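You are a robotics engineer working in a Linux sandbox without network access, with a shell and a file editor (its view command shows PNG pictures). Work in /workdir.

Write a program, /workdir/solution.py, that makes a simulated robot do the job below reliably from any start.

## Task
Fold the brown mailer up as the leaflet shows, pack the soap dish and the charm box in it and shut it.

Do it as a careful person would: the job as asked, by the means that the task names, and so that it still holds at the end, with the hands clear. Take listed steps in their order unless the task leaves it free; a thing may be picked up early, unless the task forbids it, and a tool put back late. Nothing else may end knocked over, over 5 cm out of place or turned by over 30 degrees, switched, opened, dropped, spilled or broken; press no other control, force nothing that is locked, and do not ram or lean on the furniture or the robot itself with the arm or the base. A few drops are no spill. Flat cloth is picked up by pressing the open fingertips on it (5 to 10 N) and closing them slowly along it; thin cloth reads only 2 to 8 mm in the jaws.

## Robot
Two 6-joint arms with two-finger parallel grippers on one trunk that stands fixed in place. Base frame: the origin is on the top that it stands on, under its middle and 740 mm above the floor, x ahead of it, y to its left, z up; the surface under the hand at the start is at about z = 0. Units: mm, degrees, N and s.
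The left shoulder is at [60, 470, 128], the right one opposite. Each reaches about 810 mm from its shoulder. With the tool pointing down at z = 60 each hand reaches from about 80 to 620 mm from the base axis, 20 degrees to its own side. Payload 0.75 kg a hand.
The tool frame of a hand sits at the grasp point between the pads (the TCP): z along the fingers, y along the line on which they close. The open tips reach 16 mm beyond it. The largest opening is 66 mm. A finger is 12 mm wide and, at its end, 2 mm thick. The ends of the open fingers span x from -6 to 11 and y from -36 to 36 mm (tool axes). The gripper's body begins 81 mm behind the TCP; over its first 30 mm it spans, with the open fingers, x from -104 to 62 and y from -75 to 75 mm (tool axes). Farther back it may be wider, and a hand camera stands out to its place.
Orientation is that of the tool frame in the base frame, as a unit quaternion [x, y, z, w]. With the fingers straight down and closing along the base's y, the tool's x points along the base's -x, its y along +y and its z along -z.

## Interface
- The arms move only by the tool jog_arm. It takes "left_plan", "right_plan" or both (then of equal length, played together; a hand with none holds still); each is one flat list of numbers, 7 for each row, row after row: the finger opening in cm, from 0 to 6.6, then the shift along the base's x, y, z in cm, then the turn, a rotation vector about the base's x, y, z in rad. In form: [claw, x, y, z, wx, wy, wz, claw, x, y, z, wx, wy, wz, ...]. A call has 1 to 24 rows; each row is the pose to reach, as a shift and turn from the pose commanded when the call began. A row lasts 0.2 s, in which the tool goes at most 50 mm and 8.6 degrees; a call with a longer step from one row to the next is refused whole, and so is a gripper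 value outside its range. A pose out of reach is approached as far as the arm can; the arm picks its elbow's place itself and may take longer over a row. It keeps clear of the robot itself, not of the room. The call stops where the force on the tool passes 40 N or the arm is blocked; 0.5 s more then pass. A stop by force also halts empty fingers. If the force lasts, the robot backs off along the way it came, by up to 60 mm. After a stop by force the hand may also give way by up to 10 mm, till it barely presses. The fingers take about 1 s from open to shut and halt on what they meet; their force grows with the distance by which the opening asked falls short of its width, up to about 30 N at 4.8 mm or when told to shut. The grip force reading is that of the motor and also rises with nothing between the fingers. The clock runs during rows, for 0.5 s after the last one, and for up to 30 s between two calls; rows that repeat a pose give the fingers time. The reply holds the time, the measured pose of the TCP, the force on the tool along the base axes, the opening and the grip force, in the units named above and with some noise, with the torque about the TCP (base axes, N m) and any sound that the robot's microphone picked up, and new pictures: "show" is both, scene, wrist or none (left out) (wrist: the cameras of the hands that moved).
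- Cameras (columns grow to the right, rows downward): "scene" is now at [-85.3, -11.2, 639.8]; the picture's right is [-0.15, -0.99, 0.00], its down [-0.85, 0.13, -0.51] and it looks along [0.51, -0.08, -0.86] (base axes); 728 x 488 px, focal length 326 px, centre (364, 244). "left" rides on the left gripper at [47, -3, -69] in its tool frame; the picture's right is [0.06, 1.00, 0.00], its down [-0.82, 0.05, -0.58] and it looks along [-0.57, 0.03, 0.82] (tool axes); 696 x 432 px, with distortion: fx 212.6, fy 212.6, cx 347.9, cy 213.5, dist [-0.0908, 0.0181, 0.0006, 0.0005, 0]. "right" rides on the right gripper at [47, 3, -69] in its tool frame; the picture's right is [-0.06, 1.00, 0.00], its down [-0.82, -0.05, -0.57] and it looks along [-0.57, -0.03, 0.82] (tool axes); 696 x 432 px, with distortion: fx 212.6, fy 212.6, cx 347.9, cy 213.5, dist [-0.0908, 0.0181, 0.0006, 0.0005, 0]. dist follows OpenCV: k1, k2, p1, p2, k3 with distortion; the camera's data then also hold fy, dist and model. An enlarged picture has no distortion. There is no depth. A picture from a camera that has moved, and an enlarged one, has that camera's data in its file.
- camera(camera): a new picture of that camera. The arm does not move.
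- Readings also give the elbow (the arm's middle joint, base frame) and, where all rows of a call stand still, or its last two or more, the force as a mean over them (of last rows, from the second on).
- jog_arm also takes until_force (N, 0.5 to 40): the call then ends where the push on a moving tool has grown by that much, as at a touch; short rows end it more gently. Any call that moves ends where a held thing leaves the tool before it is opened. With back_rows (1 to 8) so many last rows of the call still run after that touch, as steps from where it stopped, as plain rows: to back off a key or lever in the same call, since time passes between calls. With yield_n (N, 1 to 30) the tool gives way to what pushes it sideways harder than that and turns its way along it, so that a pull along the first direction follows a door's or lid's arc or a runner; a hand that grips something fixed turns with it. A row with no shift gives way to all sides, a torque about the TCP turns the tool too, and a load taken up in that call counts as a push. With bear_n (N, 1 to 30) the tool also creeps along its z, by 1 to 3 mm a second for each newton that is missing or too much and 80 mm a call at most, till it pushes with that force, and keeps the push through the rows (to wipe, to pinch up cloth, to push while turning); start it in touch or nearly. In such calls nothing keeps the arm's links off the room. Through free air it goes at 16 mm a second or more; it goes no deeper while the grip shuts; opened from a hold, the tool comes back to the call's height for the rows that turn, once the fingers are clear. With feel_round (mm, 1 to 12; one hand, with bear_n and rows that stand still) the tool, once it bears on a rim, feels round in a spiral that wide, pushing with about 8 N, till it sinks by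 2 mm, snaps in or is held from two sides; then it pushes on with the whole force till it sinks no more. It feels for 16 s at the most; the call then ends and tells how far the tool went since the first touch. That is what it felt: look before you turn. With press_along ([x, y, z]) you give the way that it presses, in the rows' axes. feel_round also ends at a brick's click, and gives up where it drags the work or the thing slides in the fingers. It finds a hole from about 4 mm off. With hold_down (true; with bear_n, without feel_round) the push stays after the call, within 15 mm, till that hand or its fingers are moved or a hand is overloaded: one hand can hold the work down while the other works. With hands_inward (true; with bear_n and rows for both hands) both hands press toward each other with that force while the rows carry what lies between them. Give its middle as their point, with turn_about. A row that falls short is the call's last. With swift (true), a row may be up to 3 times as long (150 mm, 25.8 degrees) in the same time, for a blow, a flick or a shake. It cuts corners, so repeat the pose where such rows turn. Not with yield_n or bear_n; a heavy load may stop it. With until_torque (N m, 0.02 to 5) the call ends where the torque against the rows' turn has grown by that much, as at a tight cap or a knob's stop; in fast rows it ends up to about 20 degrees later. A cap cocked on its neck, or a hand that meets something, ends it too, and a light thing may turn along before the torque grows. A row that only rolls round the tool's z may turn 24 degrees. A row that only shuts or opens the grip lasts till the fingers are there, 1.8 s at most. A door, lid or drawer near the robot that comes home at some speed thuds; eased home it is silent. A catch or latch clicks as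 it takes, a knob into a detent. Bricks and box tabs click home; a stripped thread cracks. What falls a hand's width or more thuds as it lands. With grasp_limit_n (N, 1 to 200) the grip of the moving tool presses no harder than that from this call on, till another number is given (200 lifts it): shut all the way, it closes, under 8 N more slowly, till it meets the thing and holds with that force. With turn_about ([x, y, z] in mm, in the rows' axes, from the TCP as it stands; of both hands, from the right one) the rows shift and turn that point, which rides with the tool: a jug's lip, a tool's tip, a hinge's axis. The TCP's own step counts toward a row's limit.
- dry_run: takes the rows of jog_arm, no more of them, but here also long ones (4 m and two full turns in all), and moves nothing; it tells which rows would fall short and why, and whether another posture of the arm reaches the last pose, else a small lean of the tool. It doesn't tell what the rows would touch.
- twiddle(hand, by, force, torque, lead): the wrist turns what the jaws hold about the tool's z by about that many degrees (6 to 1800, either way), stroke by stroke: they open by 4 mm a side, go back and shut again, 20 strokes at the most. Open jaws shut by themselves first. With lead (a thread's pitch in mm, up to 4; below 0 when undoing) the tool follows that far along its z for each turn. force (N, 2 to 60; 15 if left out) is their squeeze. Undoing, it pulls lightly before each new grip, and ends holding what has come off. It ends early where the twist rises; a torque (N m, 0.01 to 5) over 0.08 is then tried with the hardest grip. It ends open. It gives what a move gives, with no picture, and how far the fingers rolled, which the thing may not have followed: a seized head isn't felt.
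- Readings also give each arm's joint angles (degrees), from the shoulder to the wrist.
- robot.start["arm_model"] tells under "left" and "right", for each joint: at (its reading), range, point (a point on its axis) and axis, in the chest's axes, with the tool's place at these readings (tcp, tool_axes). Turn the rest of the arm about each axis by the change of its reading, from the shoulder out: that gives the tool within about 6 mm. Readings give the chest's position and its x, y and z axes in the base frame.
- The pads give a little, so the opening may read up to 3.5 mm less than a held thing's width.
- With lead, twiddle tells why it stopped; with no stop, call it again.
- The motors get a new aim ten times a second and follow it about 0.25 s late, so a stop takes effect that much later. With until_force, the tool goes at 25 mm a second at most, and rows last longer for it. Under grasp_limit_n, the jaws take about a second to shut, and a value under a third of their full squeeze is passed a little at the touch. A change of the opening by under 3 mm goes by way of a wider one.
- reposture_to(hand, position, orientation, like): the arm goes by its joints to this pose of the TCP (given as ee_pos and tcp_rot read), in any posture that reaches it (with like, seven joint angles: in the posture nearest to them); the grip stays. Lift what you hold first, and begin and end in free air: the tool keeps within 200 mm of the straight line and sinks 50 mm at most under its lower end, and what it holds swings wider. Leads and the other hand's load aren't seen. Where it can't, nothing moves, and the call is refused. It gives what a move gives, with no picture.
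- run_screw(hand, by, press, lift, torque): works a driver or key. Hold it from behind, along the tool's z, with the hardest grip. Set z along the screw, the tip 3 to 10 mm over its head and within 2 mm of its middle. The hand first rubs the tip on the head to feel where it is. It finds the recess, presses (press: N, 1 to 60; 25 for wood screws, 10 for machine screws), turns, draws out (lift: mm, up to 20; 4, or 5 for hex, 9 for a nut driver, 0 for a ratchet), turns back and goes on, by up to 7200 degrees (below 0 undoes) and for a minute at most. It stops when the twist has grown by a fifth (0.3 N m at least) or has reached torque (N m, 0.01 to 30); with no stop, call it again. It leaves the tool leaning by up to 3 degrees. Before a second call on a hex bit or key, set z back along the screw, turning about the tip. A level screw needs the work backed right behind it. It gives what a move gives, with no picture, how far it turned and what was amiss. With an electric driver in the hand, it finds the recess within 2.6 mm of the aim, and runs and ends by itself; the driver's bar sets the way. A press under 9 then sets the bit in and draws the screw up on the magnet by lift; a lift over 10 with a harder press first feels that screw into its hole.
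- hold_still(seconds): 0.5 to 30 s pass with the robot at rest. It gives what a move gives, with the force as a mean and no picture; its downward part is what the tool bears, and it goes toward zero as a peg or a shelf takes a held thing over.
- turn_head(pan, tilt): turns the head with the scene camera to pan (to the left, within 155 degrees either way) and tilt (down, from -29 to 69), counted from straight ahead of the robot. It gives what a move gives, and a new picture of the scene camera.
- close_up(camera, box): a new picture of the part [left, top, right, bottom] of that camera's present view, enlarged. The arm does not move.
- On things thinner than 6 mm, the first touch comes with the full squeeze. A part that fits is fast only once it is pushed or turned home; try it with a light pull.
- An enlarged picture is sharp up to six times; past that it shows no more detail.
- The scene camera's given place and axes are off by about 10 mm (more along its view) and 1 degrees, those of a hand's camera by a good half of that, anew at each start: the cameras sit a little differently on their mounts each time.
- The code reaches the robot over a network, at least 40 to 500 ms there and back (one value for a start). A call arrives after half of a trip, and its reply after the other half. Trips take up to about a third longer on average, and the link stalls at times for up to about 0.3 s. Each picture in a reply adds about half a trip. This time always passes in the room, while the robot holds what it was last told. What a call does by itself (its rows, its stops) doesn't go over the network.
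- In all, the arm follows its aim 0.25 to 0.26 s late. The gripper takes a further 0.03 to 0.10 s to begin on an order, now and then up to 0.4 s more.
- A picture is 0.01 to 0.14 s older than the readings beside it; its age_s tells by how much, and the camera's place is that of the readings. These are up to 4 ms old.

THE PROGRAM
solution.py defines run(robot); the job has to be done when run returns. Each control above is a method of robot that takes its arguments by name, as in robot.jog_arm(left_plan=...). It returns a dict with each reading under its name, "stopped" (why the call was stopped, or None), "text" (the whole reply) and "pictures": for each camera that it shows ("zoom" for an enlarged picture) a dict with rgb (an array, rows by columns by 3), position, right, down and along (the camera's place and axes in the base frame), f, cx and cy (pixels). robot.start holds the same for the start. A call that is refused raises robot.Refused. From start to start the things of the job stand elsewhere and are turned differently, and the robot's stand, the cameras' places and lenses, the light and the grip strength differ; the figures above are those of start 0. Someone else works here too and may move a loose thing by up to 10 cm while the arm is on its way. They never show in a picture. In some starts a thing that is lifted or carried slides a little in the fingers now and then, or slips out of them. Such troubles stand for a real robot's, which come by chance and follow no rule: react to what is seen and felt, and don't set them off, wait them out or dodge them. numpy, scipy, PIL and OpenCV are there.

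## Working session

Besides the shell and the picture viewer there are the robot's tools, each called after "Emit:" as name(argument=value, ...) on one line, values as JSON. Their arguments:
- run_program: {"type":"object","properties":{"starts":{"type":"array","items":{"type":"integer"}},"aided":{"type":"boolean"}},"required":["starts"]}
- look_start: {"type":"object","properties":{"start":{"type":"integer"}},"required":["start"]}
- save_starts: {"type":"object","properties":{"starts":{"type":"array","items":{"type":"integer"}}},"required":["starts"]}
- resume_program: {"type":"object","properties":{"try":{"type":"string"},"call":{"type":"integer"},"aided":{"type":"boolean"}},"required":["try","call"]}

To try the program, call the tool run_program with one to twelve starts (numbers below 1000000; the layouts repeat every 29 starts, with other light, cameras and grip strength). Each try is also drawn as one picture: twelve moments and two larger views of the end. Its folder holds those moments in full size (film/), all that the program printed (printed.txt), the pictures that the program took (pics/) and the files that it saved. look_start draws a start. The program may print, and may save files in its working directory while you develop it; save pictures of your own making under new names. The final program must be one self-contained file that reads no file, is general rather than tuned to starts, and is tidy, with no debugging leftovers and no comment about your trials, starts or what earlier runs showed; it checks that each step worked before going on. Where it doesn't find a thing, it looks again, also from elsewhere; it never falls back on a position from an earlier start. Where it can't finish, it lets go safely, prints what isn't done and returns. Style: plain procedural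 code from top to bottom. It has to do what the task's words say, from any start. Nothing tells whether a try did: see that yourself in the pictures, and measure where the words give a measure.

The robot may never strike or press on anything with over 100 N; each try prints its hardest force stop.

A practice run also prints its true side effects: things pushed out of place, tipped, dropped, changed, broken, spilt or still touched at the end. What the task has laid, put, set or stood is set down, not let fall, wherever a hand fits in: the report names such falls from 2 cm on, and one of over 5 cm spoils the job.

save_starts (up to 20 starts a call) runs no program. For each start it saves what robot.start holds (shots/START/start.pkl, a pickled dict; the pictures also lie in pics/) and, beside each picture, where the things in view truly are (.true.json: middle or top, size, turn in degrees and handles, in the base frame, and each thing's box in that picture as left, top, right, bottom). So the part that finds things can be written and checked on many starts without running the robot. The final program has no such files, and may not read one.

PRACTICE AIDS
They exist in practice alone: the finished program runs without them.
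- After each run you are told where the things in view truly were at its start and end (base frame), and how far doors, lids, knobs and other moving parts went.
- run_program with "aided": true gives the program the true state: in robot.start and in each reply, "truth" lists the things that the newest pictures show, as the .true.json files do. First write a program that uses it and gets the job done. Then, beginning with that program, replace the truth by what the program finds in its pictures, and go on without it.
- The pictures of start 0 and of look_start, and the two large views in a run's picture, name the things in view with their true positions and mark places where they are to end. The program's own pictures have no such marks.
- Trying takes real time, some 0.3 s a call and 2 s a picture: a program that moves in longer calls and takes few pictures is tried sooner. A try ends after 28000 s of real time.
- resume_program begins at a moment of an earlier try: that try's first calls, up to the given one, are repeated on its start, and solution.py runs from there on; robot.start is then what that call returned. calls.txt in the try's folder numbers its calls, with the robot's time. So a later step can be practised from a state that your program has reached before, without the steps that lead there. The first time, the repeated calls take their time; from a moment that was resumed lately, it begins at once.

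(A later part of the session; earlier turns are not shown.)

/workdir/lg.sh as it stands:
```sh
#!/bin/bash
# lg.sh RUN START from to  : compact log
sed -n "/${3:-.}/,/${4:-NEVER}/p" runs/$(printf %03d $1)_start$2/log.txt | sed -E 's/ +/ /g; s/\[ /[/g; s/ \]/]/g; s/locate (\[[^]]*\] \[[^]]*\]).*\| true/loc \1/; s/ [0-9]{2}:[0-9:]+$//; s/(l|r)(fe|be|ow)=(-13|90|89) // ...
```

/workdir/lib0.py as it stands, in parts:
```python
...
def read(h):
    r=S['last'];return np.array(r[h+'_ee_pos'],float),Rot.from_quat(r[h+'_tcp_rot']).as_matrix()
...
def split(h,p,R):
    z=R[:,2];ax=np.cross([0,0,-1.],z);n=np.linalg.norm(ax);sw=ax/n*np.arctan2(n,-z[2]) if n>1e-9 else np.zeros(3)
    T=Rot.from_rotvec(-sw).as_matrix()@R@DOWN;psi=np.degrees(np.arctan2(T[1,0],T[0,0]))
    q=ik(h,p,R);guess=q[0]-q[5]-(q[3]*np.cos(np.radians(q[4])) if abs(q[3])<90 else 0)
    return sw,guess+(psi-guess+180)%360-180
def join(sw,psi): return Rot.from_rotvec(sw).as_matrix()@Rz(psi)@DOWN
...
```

```bash
cd /workdir && for s in 9 47 24 12; do echo == $s; W=230 ./lg.sh 88 $s ' holding ' 'NEVER' | sed -E 's/(liw|riw|lwt|rwt|fw|Z)=[0-9]+ //g' | cut -c1-200; done
```

```text
== 9
 391 holding l[85.9 -40. 63.4] F[4 3 19]w0 bw=85 rlwg=94 [(229, 7, 2, 90.0, 0)]
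 395 grip l[85.4 -40.4 63.4] F[2 1 18]w0 r[10.1 60. 198.1] F[2 2 1]w2 bw=85 llwg=100 l=6 rlwg=94 tf=-2 [(229, 6, 2, 90.0, 0)]
 396 30 l[85.4 -40.4 63.4] F[1 0 17]w0 r[10.4 42. 195.] F[3 1 -1]w2 bw=85 llwg=100 l=8 rlwg=94 tf=25 [(229, 6, 2, 90.0, 0)]
 397 60 l[85.2 -40.4 63.5] F[1 1 17]w0 r[10.1 35.9 185.7] F[1 2 1]w2 bw=85 llwg=100 l=6 rlwg=94 tf=57 [(229, 6, 2, 90.0, 0)]
 398 84 l[85.1 -40.4 63.5] F[1 0 18]w0 r[10.1 45.2 174.2] F[-2 -2 1]w2 bw=85 llwg=100 rlwg=94 tf=88 [(229, 6, 2, 90.0, 0)]
 400 tuck l[84.9 -40.4 63.5] F[1 1 17]w0 r[35.4 -2.7 212.7] F[2 3 -1]w30 bw=85 llwg=100 rlwg=94 tf=51 [(229, 6, 2, 90.0, 0)]
MARK 400 creased t 841.3
 402 (1, 56) l[84.9 -40.5 63.5] F[1 2 16]w0 r[7.6 26.4 193.8] F[0 1 3]w46 bw=85 llwg=100 l=6 rlwg=94 tf=61 [(229, 6, 2, 90.0, 0)]
 403 (4, 75) l[84.9 -40.5 63.5] F[0 1 17]w0 r[7.5 15.1 181.3] F[0 2 3]w46 bw=85 llwg=100 l=9 rlwg=94 tf=76 [(229, 6, 2, 90.0, 0)]
 404 (8, 95) l[84.8 -40.5 63.5] F[1 1 17]w0 r[7.8 6.6 164.9] F[-1 0 3]w46 bw=85 llwg=100 l=13 rlwg=94 tf=95 [(229, 6, 2, 90.0, 0)]
 405 (10, 108) l[84.8 -40.5 63.5] F[2 1 16]w0 r[7.5 5.2 158.5] F[1 1 5]w46 bw=85 llwg=100 l=14 rlwg=94 tf=103 [(229, 6, 2, 90.0, 0)]
 406 (11, 116) l[84.8 -40.6 63.5] F[1 0 17]w0 r[7.8 4.8 154.] F[1 0 4]w46 bw=86 llwg=100 l=14 rlwg=94 tf=109 [(229, 6, 2, 90.0, 0)]
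MARK 406 bent t 851.5
 407 pinched l[84.8 -40.6 63.5] F[2 2 17]w0 r[7.7 28.7 153.] F[-1 0 5]w37 bw=86 llwg=100 l=12 rlwg=94 tf=114 [(229, 6, 2, 90.0, 0)]
 408 16 l[84.8 -40.6 63.5] F[1 0 16]w0 r[7.7 1.3 147.8] F[2 1 0]w36 bw=88 llwg=100 l=14 rlwg=94 tf=116 [(229, 6, 2, 90.0, 0)]
 409 25 l[84.8 -40.6 63.5] F[1 1 17]w0 r[8. -13. 140.6] F[3 1 5]w35 bw=91 llwg=100 l=20 rlwg=94 tf=115 [(229, 6, 2, 90.0, 0)]
 410 37 l[84.8 -40.6 63.5] F[0 1 17]w0 r[8. -28.6 124.8] F[1 0 5]w35 llwg=100 l=34 rlwg=94 tf=115 [(229, 6, 2, 90.0, 0)]
 411 50 l[84.8 -40.6 63.5] F[0 1 17]w0 r[8.5 -43.1 105.] F[1 -1 4]w34 llwg=100 l=48 rlwg=94 tf=111 [(229, 6, 2, 90.0, 0)]
 412 60 l[84.7 -40.6 63.5] F[1 1 17]w0 r[8.2 -49. 87.9] F[0 -2 3]w34 llwg=100 l=58 rlwg=94 tf=111 [(229, 6, 2, 90.0, 0)]
 413 68 l[84.7 -40.6 63.5] F[0 1 18]w0 r[8.6 -51. 73.8] F[-1 -1 3]w34 llwg=100 l=66 rlwg=94 tf=112 [(229, 6, 2, 90.0, 0)]
MARK 413 entered t 862.0
 414 68 l[84.8 -40.7 63.2] F[0 1 17]w0 r[9.1 -13.7 90.7] F[-3 -2 2]w50 llwg=100 l=68 rlwg=94 tf=105 [(229, 6, 2, 90.0, 0)]
 415 72 l[84.8 -40.7 63.2] F[1 1 17]w0 r[7.7 -13.1 86.8] F[-1 0 2]w62 llwg=100 l=71 rlwg=94 tf=104 [(229, 6, 2, 90.0, 0)]
 416 80 l[84.8 -40.8 63.1] F[1 1 17]w0 r[7.4 -16.2 78.1] F[-1 1 2]w62 llwg=100 l=78 rlwg=94 tf=100 [(229, 6, 2, 90.0, 0)]
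 417 88 l[84.8 -40.8 63.1] F[1 1 17]w0 r[6.9 -17.4 68.2] F[2 1 4]w62 llwg=100 l=86 rlwg=94 tf=93 [(229, 6, 2, 90.0, 0)]
 418 pressed l[84.8 -40.8 63.1] F[0 1 15]w0 r[7.7 -17.5 61.8] F[-2 0 11]w62 llwg=100 l=91 rlwg=94 tf=88 [(229, 6, 2, 90.0, 0)]
 420 off l[84.7 -40.9 63.2] F[0 0 17]w0 r[9.5 -22.6 146.3] F[0 0 -1]w62 bw=91 llwg=100 l=91 rlwg=94 tf=88 [(229, 6, 2, 90.0, 0)]
 loc [237.5 3.5 89.8] [0.8 -1. -0.] [12 9 9] front=91 back=92 lid=100 tuck=90 | llwg=100 rlwg=94 [(229, 6, 2, 90.0, 0)]
 426 end bw=91 llwg=100 l=91 rlwg=94 [(229, 6, 2, 90.0, 0)]
== 47
 372 holding l[83. -38.3 63.2] F[4 1 17]w0 bw=85 rbe=91 rlwg=102 [(240, 4, 2, 91.0, 0)]
 375 grip l[82.7 -38.4 63.2] F[2 -1 17]w0 r[9.2 60.8 197.5] F[3 2 1]w2 bw=85 llwg=98 l=6 rbe=91 rlwg=102 [(240, 4, 2, 91.0, 0)]
 376 30 l[82.6 -38.4 63.2] F[2 0 18]w0 r[9.4 43.3 194.4] F[1 1 -1]w2 bw=85 llwg=98 l=9 rbe=91 rlwg=102 tf=23 [(240, 4, 2, 91.0, 0)]
 377 60 l[82.5 -38.4 63.2] F[2 1 17]w0 r[9.4 38.9 185.3] F[1 1 1]w2 bw=85 llwg=98 l=6 rlwg=102 tf=57 [(240, 4, 2, 91.0, 0)]
 378 84 l[82.5 -38.4 63.2] F[2 1 16]w0 r[9.5 47.2 173.6] F[-5 -1 1]w2 bw=85 llwg=98 rlwg=102 tf=88 [(240, 4, 2, 91.0, 0)]
 380 tuck l[82.1 -38.3 63.1] F[1 1 18]w0 r[37.2 -1.8 213.4] F[2 2 0]w30 bw=85 llwg=98 rlwg=102 tf=51 [(241, 3, 2, 91.0, 0)]
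MARK 380 creased t 676.8
 384 (1, 56) l[82. -38.3 63.1] F[1 0 17]w0 r[9. 25.7 195.6] F[0 -1 2]w45 bw=85 llwg=98 l=4 rlwg=102 tf=63 [(241, 3, 2, 91.0, 0)]
 385 (4, 75) l[82. -38.3 63.1] F[1 -1 17]w0 r[8.7 14.5 182.5] F[0 0 2]w45 bw=85 llwg=98 l=8 rlwg=102 tf=77 [(241, 3, 2, 91.0, 0)]
 386 (8, 95) l[82. -38.3 63.1] F[2 0 18]w0 r[8.6 6.3 169.6] F[1 1 3]w46 bw=85 llwg=98 l=12 rlwg=102 tf=89 [(241, 3, 2, 91.0, 0)]
 387 (10, 108) l[82. -38.3 63.1] F[2 0 18]w0 r[8.5 5.1 160.4] F[0 0 4]w46 bw=85 llwg=98 l=13 rlwg=102 tf=99 [(241, 3, 2, 91.0, 0)]
 388 (11, 116) l[82. -38.3 63.] F[2 0 18]w0 r[8.5 4.5 155.3] F[0 1 4]w46 bw=85 llwg=98 l=14 rlwg=102 tf=105 [(241, 3, 2, 91.0, 0)]
MARK 388 bent t 687.6
 389 pinched l[82. -38.3 63.] F[2 0 18]w0 r[7.7 28.8 154.2] F[1 0 6]w37 bw=86 llwg=98 l=14 rlwg=102 tf=110 [(241, 3, 2, 91.0, 0)]
 390 16 l[82. -38.3 63.] F[2 0 18]w0 r[7.8 2. 149.5] F[3 2 1]w35 bw=89 llwg=98 l=14 rlwg=102 tf=114 [(241, 3, 2, 91.0, 0)]
 391 25 l[82. -38.4 63.] F[2 0 17]w0 r[7.8 -10.7 142.6] F[3 2 4]w35 bw=91 llwg=98 l=20 rlwg=102 tf=113 [(241, 3, 2, 91.0, 0)]
 392 37 l[82. -38.4 63.] F[2 -1 16]w0 r[8.9 -29.2 125.] F[2 -1 3]w37 llwg=98 l=34 rlwg=102 tf=112 [(241, 3, 2, 91.0, 0)]
 393 50 l[81.9 -38.3 63.] F[2 1 18]w0 r[9.6 -41.5 104.] F[2 0 2]w34 llwg=98 l=49 rlwg=102 tf=112 [(241, 3, 2, 91.0, 0)]
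 394 60 l[81.9 -38.3 63.1] F[2 0 17]w0 r[9.7 -47.1 87.9] F[1 0 4]w34 llwg=98 l=58 rlwg=102 tf=112 [(241, 3, 2, 91.0, 0)]
 395 68 l[81.9 -38.3 63.1] F[1 0 18]w0 r[9.9 -49.9 73.9] F[0 -1 2]w34 llwg=98 l=66 rlwg=102 tf=112 [(241, 3, 2, 91.0, 0)]
MARK 395 entered t 697.3
 396 68 l[81.9 -38.3 63.1] F[0 0 17]w0 r[8.5 -14.4 93.5] F[-2 -2 2]w51 llwg=98 l=67 rlwg=102 tf=104 [(241, 3, 2, 91.0, 0)]
 397 72 l[81.8 -38.3 63.] F[0 0 17]w0 r[6.9 -14.1 88.1] F[-3 0 0]w62 llwg=98 l=70 rlwg=102 tf=103 [(241, 3, 2, 91.0, 0)]
 398 80 l[81.8 -38.3 63.1] F[2 0 16]w0 r[7. -16.4 78.5] F[-2 0 2]w62 llwg=98 l=78 rlwg=102 tf=99 [(241, 3, 2, 91.0, 0)]
 399 88 l[81.8 -38.3 63.1] F[2 0 17]w0 r[7.1 -18. 70.4] F[1 0 4]w62 llwg=98 l=85 rlwg=102 tf=95 [(241, 3, 2, 91.0, 0)]
 400 pressed l[81.8 -38.3 63.1] F[0 1 16]w0 r[8.2 -18. 61.8] F[-3 -1 9]w62 llwg=98 l=91 rlwg=102 tf=88 [(241, 3, 2, 91.0, 0)]
 402 off l[81.7 -38.5 63.2] F[0 0 16]w0 r[9.4 -21.2 147.] F[0 1 0]w62 bw=91 llwg=98 l=91 rlwg=102 tf=88 [(241, 3, 2, 91.0, 0)]
 loc [237.7 6.6 90.6] [1. -0.7 0.] [12 10 9] front=91 back=92 lid=100 tuck=90 | llwg=98 rlwg=102 [(241, 3, 2, 91.0, 0)]
 408 end bw=91 llwg=98 l=91 rlwg=102 [(241, 3, 2, 91.0, 0)]
== 24
 472 holding l[82.8 -39.3 62.5] F[3 1 17]w0 bw=84 llwg=97 rlwg=101 [(255, 4, 2, 92.0, 0)]
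 475 grip l[82.6 -39.5 62.5] F[2 0 18]w0 r[9.4 60.5 199.] F[2 2 0]w2 bw=84 llwg=97 l=8 rlwg=101 [(255, 4, 2, 91.0, 0)]
 476 30 l[82.5 -39.5 62.5] F[2 -1 17]w0 r[9.2 44.5 195.8] F[2 1 0]w2 bw=84 llwg=97 l=9 rlwg=101 tf=25 [(255, 4, 2, 91.0, 0)]
 477 60 l[82.4 -39.5 62.5] F[2 0 18]w0 r[9.8 38. 185.6] F[2 1 0]w2 bw=84 llwg=97 l=6 rlwg=101 tf=58 [(256, 3, 2, 92.0, 0)]
 478 84 l[82.3 -39.5 62.5] F[0 -1 17]w0 r[9.9 47.9 173.4] F[-4 -1 0]w2 bw=84 llwg=97 rlwg=101 tf=90 [(255, 3, 2, 92.0, 0)]
 480 tuck l[82.2 -39.5 62.5] F[1 0 17]w0 r[35.5 -0.3 214.] F[3 2 0]w30 bw=84 llwg=97 rlwg=101 tf=52 [(256, 3, 2, 92.0, 0)]
MARK 480 creased t 843.7
 484 (1, 56) l[82.1 -39.5 62.5] F[1 0 17]w0 r[9.4 25.5 191.9] F[1 0 3]w46 bw=84 llwg=96 rlwg=101 tf=76 [(256, 3, 2, 92.0, 0)]
 485 (4, 75) l[82.1 -39.5 62.5] F[1 0 17]w0 r[9.4 16.2 179.6] F[0 0 3]w46 bw=84 llwg=96 l=4 rlwg=101 tf=87 [(256, 3, 2, 92.0, 0)]
 486 (8, 95) l[82.1 -39.4 62.5] F[1 0 17]w0 r[9.1 4.9 174.7] F[5 -1 14]w46 bw=84 llwg=96 l=9 rlwg=101 tf=87 [(256, 3, 2, 92.0, 0)]
 487 (10, 108) l[82.1 -39.4 62.4] F[1 0 18]w0 r[10. -0.4 174.6] F[7 -2 20]w46 bw=84 llwg=96 l=12 rlwg=101 tf=86 [(256, 3, 2, 92.0, 0)]
 488 (11, 116) l[82.1 -39.4 62.4] F[1 0 18]w0 r[9.5 -1.8 174.5] F[9 -2 21]w45 bw=84 llwg=96 l=13 rlwg=101 tf=86 [(255, 3, 2, 92.0, 0)]
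MARK 488 bent t 854.7
 489 pinched l[82.1 -39.4 62.4] F[1 0 18]w0 r[8.7 21.7 172.6] F[6 -3 20]w35 bw=84 llwg=96 l=16 rlwg=101 tf=83 [(255, 3, 2, 91.0, 0)]
 490 16 l[82.2 -39.4 62.5] F[2 0 19]w0 r[9.1 -10.2 165.5] F[4 -4 15]w34 bw=84 llwg=96 l=24 rlwg=101 tf=80 [(255, 3, 2, 91.0, 0)]
 491 25 l[82.2 -39.4 62.5] F[0 0 18]w0 r[9.1 -27.5 155.6] F[2 -5 14]w33 bw=84 llwg=96 l=35 rlwg=101 tf=76 [(255, 3, 2, 91.0, 0)]
 492 37 l[82.1 -39.4 62.5] F[-1 0 18]w0 r[9.1 -44.8 139.5] F[-2 -8 11]w33 llwg=96 l=46 rlwg=101 tf=74 [(255, 3, 2, 91.0, 0)]
 493 50 l[78.8 -34.1 62.5] F[-2 2 16]w0 r[9.7 -39.8 103.7] F[0 -1 3]w33 llwg=96 l=67 rlwg=101 tf=57 [(230, 11, 2, 78.0, 0)]
 494 60 l[78.8 -34.1 62.5] F[-3 1 16]w0 r[11.2 -43.7 83.6] F[1 -1 2]w34 llwg=96 l=74 rlwg=101 tf=57 [(230, 11, 2, 78.0, 0)]
 495 68 l[78.8 -34.1 62.4] F[-1 2 16]w0 r[12.1 -44.7 67.6] F[3 1 1]w34 llwg=96 l=81 rlwg=101 tf=59 [(230, 11, 2, 78.0, 0)]
MARK 495 entered t 863.0
 496 68 l[78.9 -34.1 62.4] F[-1 1 15]w0 r[11.6 -16.5 89.8] F[-1 -3 1]w50 llwg=96 l=82 rlwg=101 tf=54 [(229, 12, 2, 77.0, 0)]
 497 72 l[78.9 -34.1 62.4] F[-1 1 16]w0 r[11.2 -16.4 83.6] F[0 -2 0]w62 llwg=96 l=85 rlwg=101 tf=53 [(228, 13, 2, 76.0, 0)]
 498 80 l[79. -34.1 62.4] F[-1 2 16]w0 r[10.5 -20. 74.5] F[-1 -2 1]w62 llwg=96 l=89 rlwg=101 tf=53 [(228, 13, 2, 76.0, 0)]
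 499 88 l[79. -34.2 62.4] F[-1 2 16]w0 r[9.5 -22.4 70.9] F[3 -2 8]w62 llwg=96 l=91 rlwg=101 tf=44 [(228, 13, 2, 76.0, 0)]
 500 pressed l[79. -34.2 62.4] F[-1 2 17]w0 r[9.6 -23. 69.3] F[1 -1 17]w62 llwg=96 l=92 rlwg=101 tf=35 [(228, 13, 2, 76.0, 0)]
 502 off l[79.2 -34.3 62.4] F[0 2 16]w0 r[11.2 -20.3 143.8] F[0 0 -1]w62 bw=84 llwg=96 l=58 rlwg=101 tf=44 [(228, 13, 2, 76.0, 0)]
 loc [228.3 19.2 79.] [-18.4 7.8 -12.2] [11 6 15] front=99 back=85 lid=51 tuck=61 | llwg=96 rlwg=101 tf=44 [(229, 14, 2, 77.0, 0)]
 508 trouble llwg=96 l=57 rlwg=101 tf=44 [(229, 14, 2, 77.0, 0)]
 511 end llwg=96 l=57 rlwg=101 tf=44 [(229, 14, 2, 77.0, 0)]
== 12
 464 holding l[85.2 -40.6 63.1] F[1 0 17]w0 bw=91 llwg=94 rlwg=95 [(215, 8, 2, 89.0, 0)]
 467 grip l[85.1 -40.8 63.] F[0 1 16]w0 r[8.4 59.1 199.] F[2 -1 -2]w2 bw=91 llwg=94 l=-3 rlwg=95 [(215, 8, 2, 89.0, 0)]
 468 30 l[85.1 -40.8 63.] F[0 1 17]w0 r[8.3 39.6 196.2] F[-1 -1 0]w2 bw=91 llwg=94 rlwg=95 tf=24 [(215, 8, 2, 89.0, 0)]
 469 60 l[85.1 -40.8 63.] F[1 1 16]w0 r[8.3 34.7 186.8] F[-2 0 0]w2 bw=90 llwg=94 l=-2 rlwg=95 tf=58 [(215, 8, 2, 89.0, 0)]
 470 84 l[85.1 -40.8 63.] F[0 1 17]w0 r[8.1 44.7 174.7] F[-3 -2 2]w2 bw=86 llwg=94 l=-2 rlwg=95 tf=89 [(215, 8, 2, 89.0, 0)]
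 472 tuck l[85.1 -40.7 63.] F[-1 1 17]w0 r[34.4 -1.8 212.] F[0 1 -2]w30 bw=86 llwg=94 rlwg=95 tf=51 [(216, 7, 2, 89.0, 0)]
MARK 472 creased t 878.5
 476 (1, 56) l[85.1 -40.7 63.] F[0 1 16]w0 r[8.7 25.1 197.2] F[0 1 2]w46 bw=86 llwg=94 l=5 rlwg=95 tf=56 [(216, 7, 2, 89.0, 0)]
 477 (4, 75) l[85.1 -40.7 63.] F[0 0 16]w0 r[8.7 14.3 186.7] F[-2 -1 3]w46 bw=86 llwg=94 l=8 rlwg=95 tf=70 [(216, 7, 2, 89.0, 0)]
 478 (8, 95) l[85.1 -40.8 63.] F[0 1 16]w0 r[8.6 4.9 172.8] F[0 0 4]w46 bw=86 llwg=94 l=11 rlwg=95 tf=85 [(216, 7, 2, 89.0, 0)]
 479 (10, 108) l[85.1 -40.8 63.] F[0 0 16]w0 r[8.6 3.5 163.3] F[-1 0 3]w46 bw=86 llwg=94 l=12 rlwg=95 tf=97 [(216, 7, 2, 89.0, 0)]
 480 (11, 116) l[85.1 -40.8 63.] F[2 1 18]w0 r[8.8 3.5 159.6] F[-1 0 3]w46 bw=87 llwg=94 l=13 rlwg=95 tf=102 [(216, 7, 2, 89.0, 0)]
MARK 480 bent t 890.3
 481 pinched l[85.1 -40.8 63.] F[1 0 16]w0 r[8.7 28.1 158.8] F[0 -1 6]w37 bw=87 llwg=94 l=11 rlwg=95 tf=107 [(216, 7, 2, 89.0, 0)]
 482 16 l[85.1 -40.8 63.] F[0 1 16]w0 r[8.8 -1.3 151.3] F[2 1 0]w35 bw=91 llwg=94 l=12 rlwg=95 tf=112 [(216, 7, 2, 89.0, 0)]
 483 25 l[85.1 -40.8 63.] F[0 1 15]w0 r[8.7 -15.7 144.5] F[4 1 3]w35 bw=91 llwg=94 l=21 rlwg=95 tf=108 [(216, 7, 2, 89.0, 0)]
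 484 37 l[85.1 -40.8 63.] F[1 0 16]w0 r[8.5 -32.1 131.3] F[1 0 5]w35 bw=91 llwg=94 l=34 rlwg=95 tf=103 [(216, 7, 2, 89.0, 0)]
 485 50 l[85.1 -40.8 63.] F[0 2 15]w0 r[8.6 -45.7 111.4] F[0 -1 4]w35 llwg=94 l=47 rlwg=95 tf=101 [(216, 7, 2, 89.0, 0)]
 486 60 l[85.1 -40.8 63.] F[1 1 16]w0 r[8.6 -52.9 93.2] F[0 -2 3]w35 llwg=94 l=57 rlwg=95 tf=101 [(216, 7, 2, 89.0, 0)]
 487 68 l[85.1 -40.8 63.] F[1 1 16]w0 r[8.5 -54.2 84.8] F[4 -1 9]w34 llwg=94 l=61 rlwg=95 tf=102 [(216, 7, 2, 89.0, 0)]
MARK 487 entered t 899.4
 488 68 l[85.1 -40.8 63.] F[1 2 15]w0 r[9.7 -19.7 97.5] F[-2 -2 3]w51 llwg=94 l=66 rlwg=95 tf=84 [(216, 7, 2, 89.0, 0)]
 489 72 l[85.1 -40.8 63.] F[0 0 16]w0 r[8.4 -15.8 93.5] F[-1 0 2]w63 llwg=94 l=68 rlwg=95 tf=62 [(216, 7, 2, 89.0, 0)]
 490 80 l[85.2 -40.8 63.] F[1 0 17]w0 r[8.6 -19.1 82.5] F[-2 0 2]w63 llwg=94 l=76 rlwg=95 tf=62 [(216, 7, 2, 89.0, 0)]
 491 88 l[85.2 -40.9 63.] F[0 2 17]w0 r[8.3 -21. 73.9] F[1 1 3]w62 llwg=94 l=83 rlwg=95 tf=62 [(216, 7, 2, 89.0, 0)]
 492 pressed l[85.2 -40.9 62.9] F[0 2 16]w0 r[8.2 -21.7 68.5] F[0 0 13]w63 llwg=94 l=86 rlwg=95 tf=47 [(216, 7, 2, 89.0, 0)]
 494 off l[85.1 -41. 63.] F[0 0 16]w0 r[10.9 -23.7 150.7] F[0 0 -2]w62 bw=91 llwg=94 l=54 rlwg=95 tf=50 [(216, 7, 2, 89.0, 0)]
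 loc [220.7 5.4 89.] [2.2 -1.5 0.2] [10 7 7] front=94 back=91 lid=54 tuck=50 | llwg=94 l=54 rlwg=95 tf=50 [(216, 7, 2, 89.0, 0)]
 500 trouble bw=91 llwg=94 l=54 rlwg=95 tf=50 [(216, 7, 2, 89.0, 0)]
 503 end bw=91 llwg=94 l=54 rlwg=95 tf=50 [(216, 7, 2, 89.0, 0)]
```

```bash
cd /workdir && for s in 9 24 12 50; do echo == $s; W=230 ./lg.sh 88 $s | grep -B3 HITCH | cut -c1-230; done; ls runs/088_start24 runs/088_start24/pics | tail -40
```

```text
== 9
 233 grip l[35.5 -55.5 34.6] F[-1 -1 1]w2 Z=115 bw=86 fw=90 lbe=87 riw=97 rlwg=-2 rwt=82 [(222, 0, 2, 89.0, 0)]
 234 tipped l[37.1 -52.6 51.] F[-3 -2 0]w2 Z=120 bw=86 fw=90 lbe=87 riw=97 rlwg=-2 rwt=82 [(223, 1, 14, 89.0, 6)]
 | stopped in row 7 (right hand): the force on the tool passed its limit at 40 N (the readings are from after the stop); the commanded pose is now the measured one
HITCH fold_side_wall a hand was stopped
== 24
 265 grip l[34.7 -54.9 36.6] F[-1 1 2]w2 Z=115 bw=86 fw=90 lbe=84 lfe=88 riw=97 rwt=83 [(237, -9, 2, 89.0, 0)]
 266 tipped l[37.8 -54.4 51.7] F[-2 -2 -1]w2 Z=120 bw=86 fw=91 lfe=88 riw=97 rwt=83 [(241, -7, 13, 90.0, 6)]
 | stopped in row 7 (right hand): the force on the tool passed its limit at 40 N (the readings are from after the stop); the commanded pose is now the measured one
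HITCH fold_side_wall a hand was stopped
--
 285 grip l[36.4 -52.7 34.9] F[-1 0 3]w2 Z=116 bw=86 fw=91 lbe=84 lfe=88 riw=97 rwt=83 [(237, -4, 2, 90.0, 0)]
 286 tipped l[39.4 -51.4 49.9] F[-2 -2 -1]w2 Z=122 bw=86 fw=91 lfe=88 riw=97 rwt=83 [(239, -2, 13, 90.0, 5)]
 289 under l[39.7 -50.9 49.9] F[-2 -2 -1]w2 r[212. -13.4 2.5] F[20 6 20]w60 bw=86 fw=91 lbe=84 lfe=88 riw=97 rwt=83 [(238, -1, 13, 90.0, 5)]
HITCH fold_side_wall a finger did not get under a flap
--
 303 grip l[36.2 -55.3 38.4] F[-1 0 3]w2 Z=115 bw=86 fw=91 lbe=84 lfe=88 riw=97 rwt=83 [(237, 7, 2, 92.0, 0)]
 304 tipped l[38.4 -54.3 54.3] F[-2 -2 0]w2 Z=121 bw=86 fw=91 lfe=88 riw=97 rwt=83 [(240, 8, 13, 92.0, 5)]
 307 under l[39. -53.9 54.4] F[-1 -2 0]w2 r[210.5 -13.4 2.9] F[15 5 14]w61 bw=86 fw=91 lbe=84 lfe=88 riw=97 rwt=83 [(240, 8, 13, 92.0, 6)]
HITCH fold_side_wall a finger did not get under a flap
--
 330 grip l[33.1 -53.3 34.4] F[1 0 3]w2 Z=116 bw=86 fw=91 lbe=84 lfe=88 riw=97 rwt=83 [(243, -10, 2, 89.0, 0)]
 331 tipped l[36. -52.4 49.7] F[-2 -2 -1]w2 Z=121 bw=86 fw=91 lfe=88 riw=97 rwt=83 [(245, -8, 13, 89.0, 5)]
 | stopped in row 7 (right hand): the force on the tool passed its limit at 40 N (the readings are from after the stop); the commanded pose is now the measured one
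HITCH fold_side_wall a hand was stopped
== 12
 246 grip l[36.1 -55.1 36.3] F[0 0 2]w2 Z=115 bw=86 fw=88 lbe=86 riw=98 rwt=82 [(226, 0, 2, 89.0, 0)]
 247 tipped l[39.2 -50.5 51.] F[-2 -2 -1]w2 Z=116 bw=86 fw=89 lbe=86 riw=98 rwt=82 [(226, 2, 11, 88.0, 7)]
 | stopped in row 7 (right hand): the force on the tool passed its limit at 40 N (the readings are from after the stop); the commanded pose is now the measured one
HITCH fold_side_wall a hand was stopped
--
 268 grip l[34. -53. 36.3] F[0 0 4]w2 Z=116 bw=86 fw=89 lbe=86 riw=98 rwt=82 [(218, 4, 2, 88.0, 0)]
 269 tipped l[36.2 -51.2 51.9] F[-2 -2 -1]w2 Z=118 bw=86 fw=89 lbe=86 riw=98 rwt=82 [(221, 5, 12, 88.0, 7)]
 | stopped in row 7 (right hand): the force on the tool passed its limit at 40 N (the readings are from after the stop); the commanded pose is now the measured one
HITCH fold_side_wall a hand was stopped
--
 290 grip l[33.5 -55.4 36.1] F[-1 0 2]w2 Z=115 bw=86 fw=90 lbe=86 riw=98 rwt=82 [(217, 7, 2, 90.0, 0)]
 291 tipped l[38.1 -51.8 52.2] F[-3 -2 -1]w2 Z=119 bw=86 fw=90 lbe=86 riw=98 rwt=82 [(217, 11, 13, 89.0, 6)]
 | stopped in row 7 (right hand): the force on the tool passed its limit at 40 N (the readings are from after the stop); the commanded pose is now the measured one
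HITCH fold_side_wall a hand was stopped
--
 321 grip l[22.8 -14.9 2.5] F[-9 -3 16]w0 r[166. -8.8 29.1] F[-15 -1 0]w2 bw=86 fw=90 lbe=86 liw=20 low=12 lwt=13 riw=98 rwt=82 [(213, 15, 2, 88.0, 0)]
 322 up l[22. -14.5 4.9] F[-2 -1 21]w0 r[93.9 -11.5 93.5] F[4 2 -8]w2 bw=86 fw=90 liw=5 low=84 riw=98 rwt=82 [(212, 13, 5, 88.0, 2)]
 | stopped in row 4 (left hand): the force on the tool passed its limit at 40 N (the readings are from after the stop); the commanded pose is now the measured one
HITCH fold_side_wall a hand was stopped
== 50
 212 grip l[165.4 -9.4 31.3] F[-14 -1 0]w3 r[23.7 -15.9 3.2] F[-8 -3 17]w0 Z=114 bw=79 fw=89 lbe=82 rbe=82 riw=20 row=12 rwt=13 [(222, 1, 2, 92.0, 0)]
 213 up l[94.6 -11.1 94.7] F[4 4 -10]w2 r[22.2 -15.9 5.5] F[-3 -1 25]w0 bw=79 fw=89 lbe=82 low=2 rbe=87 riw=6 row=80 rwt=2 [(222, 4, 5, 91.0, 2)]
 | stopped in row 4 (right hand): the force on the tool passed its limit at 40 N (the readings are from after the stop); the commanded pose is now the measured one
HITCH fold_side_wall a hand was stopped
447_scene.json
447_scene.png
448_left.json
448_left.png
449_right.json
449_right.png
450_scene.json
450_scene.png
452_right.json
452_right.png
468_right.json
468_right.png
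470_scene.json
470_scene.png
471_left.json
471_left.png
472_right.json
472_right.png
489_scene.json
489_scene.png
490_left.json
490_left.png
491_right.json
491_right.png
506_scene.json
506_scene.png
507_left.json
507_left.png
508_right.json
508_right.png
547_scene.json
547_scene.png
548_left.json
548_left.png
549_right.json
549_right.png
550_scene.json
550_scene.png
553_scene.json
553_scene.png
```

```bash
cd /workdir && for d in runs/08[4-8]_*; do [ -f $d/log.txt ] && grep -q ' tuck l' $d/log.txt && python3 - $d <<'E'
import sys,re
t=open(sys.argv[1]+'/log.txt').read().split('\n')
def g(tag,keys,tip=True):
    l=[x for x in t if re.match(r'\s+\d+ '+tag+r' l\[',x)]
    if not l: return ''
    l=l[-1] if tag!='68' else l[0]
    m=re.search(r' r\[([^]]*)\] F\[([^]]*)\]w(\d+)',l)
    p=[float(v) for v in m[1].split()];F=m[2].split()
    return (f"({p[1]:.0f},{p[2]:.0f}) F{F[2]} " if tip else '')+' '.join(f"{k}={(re.search(' '+k+r'=(-?[0-9]+)',l) or [0,'0'])[1]}" for k in keys)
print(sys.argv[1][5:].ljust(12),g('tuck',['bw','l','tf'],False),'|',g(r'\(11, 116\)',['l','tf']),'|',g('50',['tf']),'|',g('68',['l','tf']),'|',g('pressed',['tf']))
E
done
```

```text
084_start12  bw=87 l=2 tf=51 | (7,157) F6 l=14 tf=106 | (-42,107) F3 tf=107 | (-52,81) F11 l=61 tf=104 | (-14,78) F21 tf=64
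084_start13  bw=84 l=0 tf=54 | (8,153) F4 l=12 tf=109 | (-41,102) F3 tf=115 | (-48,69) F3 l=68 tf=116 | (-12,74) F21 tf=98
084_start2   bw=85 l=0 tf=54 | (6,155) F5 l=12 tf=109 | (-42,105) F4 tf=116 | (-51,74) F1 l=64 tf=116 | (-18,61) F10 tf=88
084_start22  bw=88 l=2 tf=50 | (4,154) F5 l=14 tf=108 | (-44,104) F3 tf=107 | (-53,72) F3 l=68 tf=107 | (-18,61) F11 tf=88
084_start4   bw=84 l=0 tf=52 | (5,157) F4 l=14 tf=106 | (-43,108) F4 tf=112 | (-51,74) F2 l=65 tf=116 | (-17,74) F20 tf=98
084_start5   bw=89 l=0 tf=49 | (4,157) F5 l=13 tf=105 | (-42,108) F2 tf=110 | (-51,78) F1 l=64 tf=110 | (-20,62) F9 tf=88
084_start7   bw=88 l=0 tf=51 | (5,154) F6 l=14 tf=113 | (-40,102) F3 tf=115 | (-36,86) F1 l=67 tf=108 | (-13,75) F20 tf=97
084_start8   bw=85 l=0 tf=52 | (7,155) F4 l=14 tf=107 | (-40,106) F3 tf=111 | (-50,73) F3 l=67 tf=111 | (-15,76) F26 tf=98
088_start12  bw=86 l=0 tf=51 | (4,160) F3 l=13 tf=102 | (-46,111) F4 tf=101 | (-54,85) F9 l=61 tf=102 | (-22,68) F13 tf=47
088_start24  bw=84 l=0 tf=52 | (-2,174) F21 l=13 tf=86 | (-40,104) F3 tf=57 | (-45,68) F1 l=81 tf=59 | (-23,69) F17 tf=35
088_start26  bw=84 l=0 tf=50 | (2,172) F19 l=13 tf=51 | (-60,116) F10 tf=29 | (-60,76) F3 l=78 tf=19 | (-21,79) F22 tf=31
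088_start27  bw=85 l=0 tf=51 | (4,152) F5 l=14 tf=112 | (-43,104) F3 tf=113 | (-51,72) F3 l=66 tf=114 | (-19,61) F12 tf=88
088_start28  bw=84 l=0 tf=51 | (-1,171) F20 l=15 tf=51 | (-57,110) F6 tf=17 | (-60,73) F2 l=79 tf=21 | (-20,65) F15 tf=0
088_start40  bw=86 l=2 tf=52 | (6,155) F4 l=14 tf=109 | (-38,108) F4 tf=115 | (-48,76) F2 l=65 tf=115 | (-18,63) F12 tf=88
088_start47  bw=85 l=0 tf=51 | (4,155) F4 l=14 tf=105 | (-42,104) F2 tf=112 | (-50,74) F2 l=66 tf=112 | (-18,62) F9 tf=88
088_start49  bw=84 l=0 tf=52 | (9,153) F5 l=14 tf=111 | (-39,105) F4 tf=116 | (-48,72) F2 l=66 tf=116 | (-16,61) F14 tf=88
088_start50  bw=84 l=0 tf=52 | (5,154) F4 l=14 tf=108 | (-42,106) F4 tf=112 | (-51,75) F2 l=65 tf=113 | (-19,62) F10 tf=88
088_start9   bw=85 l=0 tf=51 | (5,154) F4 l=14 tf=109 | (-43,105) F4 tf=111 | (-51,74) F3 l=66 tf=112 | (-18,62) F11 tf=88
```

```bash
cd /workdir && for s in 9 12 24 26 27 28 40 47 49 50; do echo == $s; W=230 ./lg.sh 88 $s | grep -E ' (under|up) ' | sed -E 's/(bw|fw|Z|lbe|rbe|lfe|rfe|rlwg|llwg)=[-0-9]+ //g' | cut -c1-150; done
```

```text
== 9
 77 under l[119.2 178.3 2.9] F[2 0 0]w59 r[40.3 -50.5 67.] F[-2 -2 0]w2 [(312, -3, 30, 90.0, 7)]
 194 under l[202. -10.5 2.5] F[1 2 0]w60 r[36.9 -51.3 53.7] F[-2 -2 -1]w2 low=2 [(231, 3, 13, 89.0, 8)]
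 202 up l[91.6 -9.4 94.] F[3 3 -8]w2 r[20.9 -17.9 5.6] F[-4 -1 21]w0 low=2 riw=4 row=85 [(230, 2, 4, 89.0, 2)]
MARK 204 side up t 425.9
 260 under l[38.5 -52.8 51.4] F[-1 -1 -1]w2 r[203.3 -9.4 2.8] F[1 1 0]w61 riw=97 rwt=82 [(221, 4, 12, 90.0, 7)]
 268 up l[21.4 -18.3 5.] F[-3 -1 22]w0 r[94.1 -9.3 93.8] F[3 3 -9]w2 liw=5 low=83 lwt=2 riw=97 rwt=82 [(219, 4, 5, 89.0, 2)]
MARK 270 side up t 562.2
== 12
 87 under l[118.9 183.3 2.8] F[2 0 1]w60 r[38.4 -49.4 69.] F[-2 -2 -2]w2 [(319, -1, 30, 88.0, 7)]
 203 under l[201.5 -10.5 3.2] F[0 1 0]w59 r[37.1 -50. 52.4] F[-2 -1 0]w2 low=2 [(235, -1, 12, 89.0, 8)]
 211 up l[93.1 -9.7 93.8] F[3 4 -9]w2 r[20.4 -15.4 6.2] F[-4 -2 22]w0 low=2 riw=6 row=81 rwt=2 [(234, -1, 4, 89.0, 2)]
MARK 213 side up t 404.1
 314 under l[38.9 -51.6 51.5] F[-2 -1 0]w2 r[204.8 -12.3 2.3] F[6 1 4]w60 riw=98 rwt=82 [(215, 14, 12, 89.0, 6)]
 322 up l[22. -14.5 4.9] F[-2 -1 21]w0 r[93.9 -11.5 93.5] F[4 2 -8]w2 liw=5 low=84 riw=98 rwt=82 [(212, 13, 5, 88.0, 2)]
MARK 348 side up t 637.5
== 24
 95 under l[120. 179.6 1.4] F[6 1 4]w60 r[39. -51.6 70.] F[-2 -1 0]w2 [(333, -8, 30, 89.0, 7)]
 222 under l[204.5 -8.8 2.5] F[1 1 1]w60 r[38.6 -52.4 51.9] F[-2 -1 0]w2 [(243, -9, 11, 89.0, 7)]
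 230 up l[94.2 -7.9 94.9] F[3 2 -8]w2 r[23. -19. 4.9] F[-3 -3 21]w0 riw=4 row=81 rwt=5 [(241, -8, 3, 89.0, 1)]
MARK 232 side up t 393.1
 289 under l[39.7 -50.9 49.9] F[-2 -2 -1]w2 r[212. -13.4 2.5] F[20 6 20]w60 riw=97 rwt=83 [(238, -1, 13, 90.0, 5)]
HITCH fold_side_wall a finger did not get under a flap
 307 under l[39. -53.9 54.4] F[-1 -2 0]w2 r[210.5 -13.4 2.9] F[15 5 14]w61 riw=97 rwt=83 [(240, 8, 13, 92.0, 6)]
HITCH fold_side_wall a finger did not get under a flap
 352 under l[36.2 -52.2 52.6] F[-3 -1 -1]w2 r[206.5 -13.5 3.2] F[9 1 9]w60 riw=97 rwt=83 [(244, -5, 13, 90.0, 6)]
 360 up l[22.9 -17.3 3.5] F[-3 -3 18]w0 r[93. -9.2 93.] F[3 4 -7]w2 liw=7 low=82 riw=97 rwt=83 [(242, 0, 3, 90.0, 1)]
MARK 362 side up t 617.8
== 26
 78 under l[120.8 177.4 1.7] F[9 0 7]w60 r[38.3 -50.3 68.6] F[0 -3 -1]w2 [(321, -4, 30, 91.0, 7)]
 196 under l[207.9 -13.4 2.7] F[11 1 10]w60 r[36.5 -51.7 51.9] F[-1 -1 0]w2 low=2 [(230, 5, 12, 90.0, 8)]
 204 up l[93.6 -10.9 93.4] F[4 3 -7]w2 r[22. -16.4 4.6] F[-3 -1 20]w0 low=2 riw=6 row=82 [(228, 3, 4, 90.0, 2)]
MARK 206 side up t 358.3
 244 under l[37.3 -51.7 52.4] F[-2 -1 -1]w2 r[202.6 -10. 1.3] F[1 2 1]w61 riw=97 rwt=83 [(224, 3, 10, 90.0, 7)]
 252 up l[21.5 -16.8 5.] F[-2 -2 22]w0 r[92.7 -8.5 92.9] F[3 3 -7]w2 liw=5 low=84 riw=97 rwt=83 [(221, 3, 4, 89.0, 1)]
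MARK 254 side up t 448.3
== 27
 87 under l[119.5 180.6 1.4] F[2 1 1]w60 r[38.8 -48.8 67.3] F[-2 -1 -1]w2 [(316, -2, 29, 92.0, 7)]
 209 under l[205.5 -13.1 2.1] F[6 2 5]w60 r[38.7 -48.5 51.8] F[-2 -1 -1]w2 low=2 [(226, 1, 13, 90.0, 9)]
 217 up l[92.7 -10.3 93.8] F[3 3 -7]w2 r[23.5 -15. 4.8] F[-3 -3 20]w0 low=2 riw=5 row=83 [(225, 0, 4, 90.0, 2)]
MARK 219 side up t 401.3
 258 under l[37.6 -52.8 52.1] F[-1 -2 -1]w2 r[202.2 -9.7 2.1] F[2 1 0]w60 riw=97 rwt=82 [(221, -1, 12, 89.0, 8)]
 266 up l[21. -20.3 5.6] F[-4 -4 20]w0 r[93. -9.7 93.1] F[3 2 -8]w2 liw=5 low=84 riw=97 rwt=82 [(219, -2, 4, 90.0, 2)]
MARK 268 side up t 497.0
== 28
 88 under l[118. 178.3 3.5] F[1 1 0]w60 r[37.8 -52.2 71.2] F[-2 -2 1]w2 [(322, -4, 31, 91.0, 7)]
 212 under l[202.8 -8.2 1.9] F[1 1 0]w61 r[36.6 -51.9 55.4] F[-2 -1 0]w2 [(229, 1, 11, 91.0, 7)]
 220 up l[92.8 -9.7 94.5] F[3 2 -8]w2 r[24. -17. 3.4] F[-3 -1 18]w0 riw=7 row=82 rwt=2 [(228, 0, 3, 91.0, 1)]
MARK 222 side up t 420.9
 260 under l[37.8 -50.9 53.] F[-1 -2 -1]w2 r[211.3 -12.5 1.9] F[19 7 20]w61 riw=97 rwt=82 [(222, 4, 13, 92.0, 7)]
HITCH fold_side_wall a finger did not get under a flap
 278 under l[38.8 -52.9 55.] F[-2 -1 -1]w2 r[208.1 -13.5 2.1] F[11 3 10]w61 riw=97 rwt=82 [(220, 12, 15, 94.0, 6)]
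 286 up l[25.1 -18.1 3.4] F[-2 -3 19]w0 r[92.1 -9.2 92.9] F[3 3 -7]w2 liw=7 low=81 lwt=2 riw=97 rwt=82 [(218, 16, 2, 94.0, 0)]
MARK 288 side up t 549.9
== 40
 85 under l[119.4 181.5 2.2] F[2 1 0]w60 r[38.5 -50.6 71.2] F[-2 -2 -1]w2 [(324, -3, 31, 89.0, 7)]
 212 under l[203.5 -9. 2.5] F[1 1 1]w60 r[35.3 -50.1 52.4] F[-1 -1 -1]w1 low=2 [(232, 0, 12, 90.0, 8)]
 220 up l[95. -7.9 93.3] F[4 4 -10]w2 r[18.1 -19. 6.8] F[-3 -4 23]w0 low=2 riw=5 row=83 [(231, 2, 5, 90.0, 2)]
MARK 222 side up t 438.9
 267 under l[38.6 -52.2 51.7] F[-2 -2 -1]w2 r[202.1 -8.7 3.1] F[1 1 1]w60 riw=98 rwt=81 [(228, 0, 11, 90.0, 7)]
 275 up l[24.5 -17.1 3.8] F[-3 -3 22]w0 r[94.1 -9.4 93.8] F[3 3 -6]w2 liw=6 low=82 riw=98 rwt=81 [(225, 2, 4, 90.0, 1)]
MARK 277 side up t 551.1
== 47
 79 under l[120.4 180.4 1.8] F[2 1 0]w60 r[38.9 -51. 68.6] F[-2 -2 0]w2 [(321, -8, 29, 89.0, 7)]
 198 under l[202.8 -8.2 1.] F[1 1 1]w60 r[37.2 -52.7 52.8] F[-1 -1 -1]w2 low=2 [(238, -3, 11, 90.0, 7)]
 206 up l[93. -8.6 93.1] F[3 2 -8]w2 r[22.6 -17.4 3.9] F[-3 -2 20]w0 riw=4 row=82 rwt=4 [(235, -4, 3, 90.0, 1)]
MARK 208 side up t 359.1
 245 under l[38. -51.7 53.5] F[-2 0 -1]w2 r[202.9 -11.1 2.2] F[2 1 1]w59 riw=96 rwt=83 [(229, -2, 14, 90.0, 7)]
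 253 up l[22. -17.9 5.2] F[-3 -2 20]w0 r[93.3 -10.4 93.7] F[3 3 -7]w2 liw=4 low=84 riw=96 rwt=83 [(225, -2, 4, 89.0, 2)]
MARK 255 side up t 447.1
== 49
 78 under l[117.6 179.1 1.5] F[3 1 3]w60 r[38. -52.2 71.4] F[-2 -2 -2]w2 [(323, -5, 30, 91.0, 7)]
 206 under l[202.5 -9.8 2.3] F[2 1 -1]w60 r[38.7 -52.3 52.7] F[-2 -1 0]w2 low=2 [(230, 0, 12, 91.0, 9)]
 214 up l[93.6 -9. 94.2] F[3 3 -7]w2 r[24.4 -18.7 4.5] F[-4 -2 20]w0 low=2 riw=6 row=83 [(226, -1, 4, 91.0, 2)]
MARK 216 side up t 415.6
 252 under l[38.1 -51.9 52.1] F[-2 -2 -1]w2 r[203.3 -10.4 2.7] F[2 1 0]w60 riw=97 rwt=83 [(222, 0, 12, 91.0, 7)]
 260 up l[23. -18.4 4.4] F[-3 -2 22]w0 r[93.1 -9.6 95.2] F[4 3 -8]w2 liw=2 low=83 lwt=3 riw=97 rwt=83 [(221, 0, 4, 91.0, 2)]
MARK 262 side up t 512.4
== 50
 77 under l[118.3 179.9 1.9] F[1 0 0]w61 r[38.2 -49.5 69.7] F[-2 -2 0]w2 [(316, 3, 30, 91.0, 7)]
 205 under l[204.3 -12. 2.1] F[3 0 2]w60 r[39.5 -50.1 52.6] F[-2 -2 0]w2 [(222, 2, 11, 91.0, 10)]
 213 up l[94.6 -11.1 94.7] F[4 4 -10]w2 r[22.2 -15.9 5.5] F[-3 -1 25]w0 low=2 riw=6 row=80 rwt=2 [(222, 4, 5, 91.0, 2)]
MARK 239 side up t 404.6
 277 under l[38.3 -49.7 51.9] F[-3 -1 0]w2 r[202.7 -9.6 1.5] F[2 0 1]w60 riw=98 rwt=81 [(215, 5, 13, 92.0, 7)]
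 285 up l[23. -16.2 4.3] F[-1 -3 20]w0 r[93.4 -10.2 93.5] F[2 3 -7]w2 liw=6 low=81 riw=98 rwt=81 [(213, 5, 4, 92.0, 2)]
MARK 287 side up t 495.4
```

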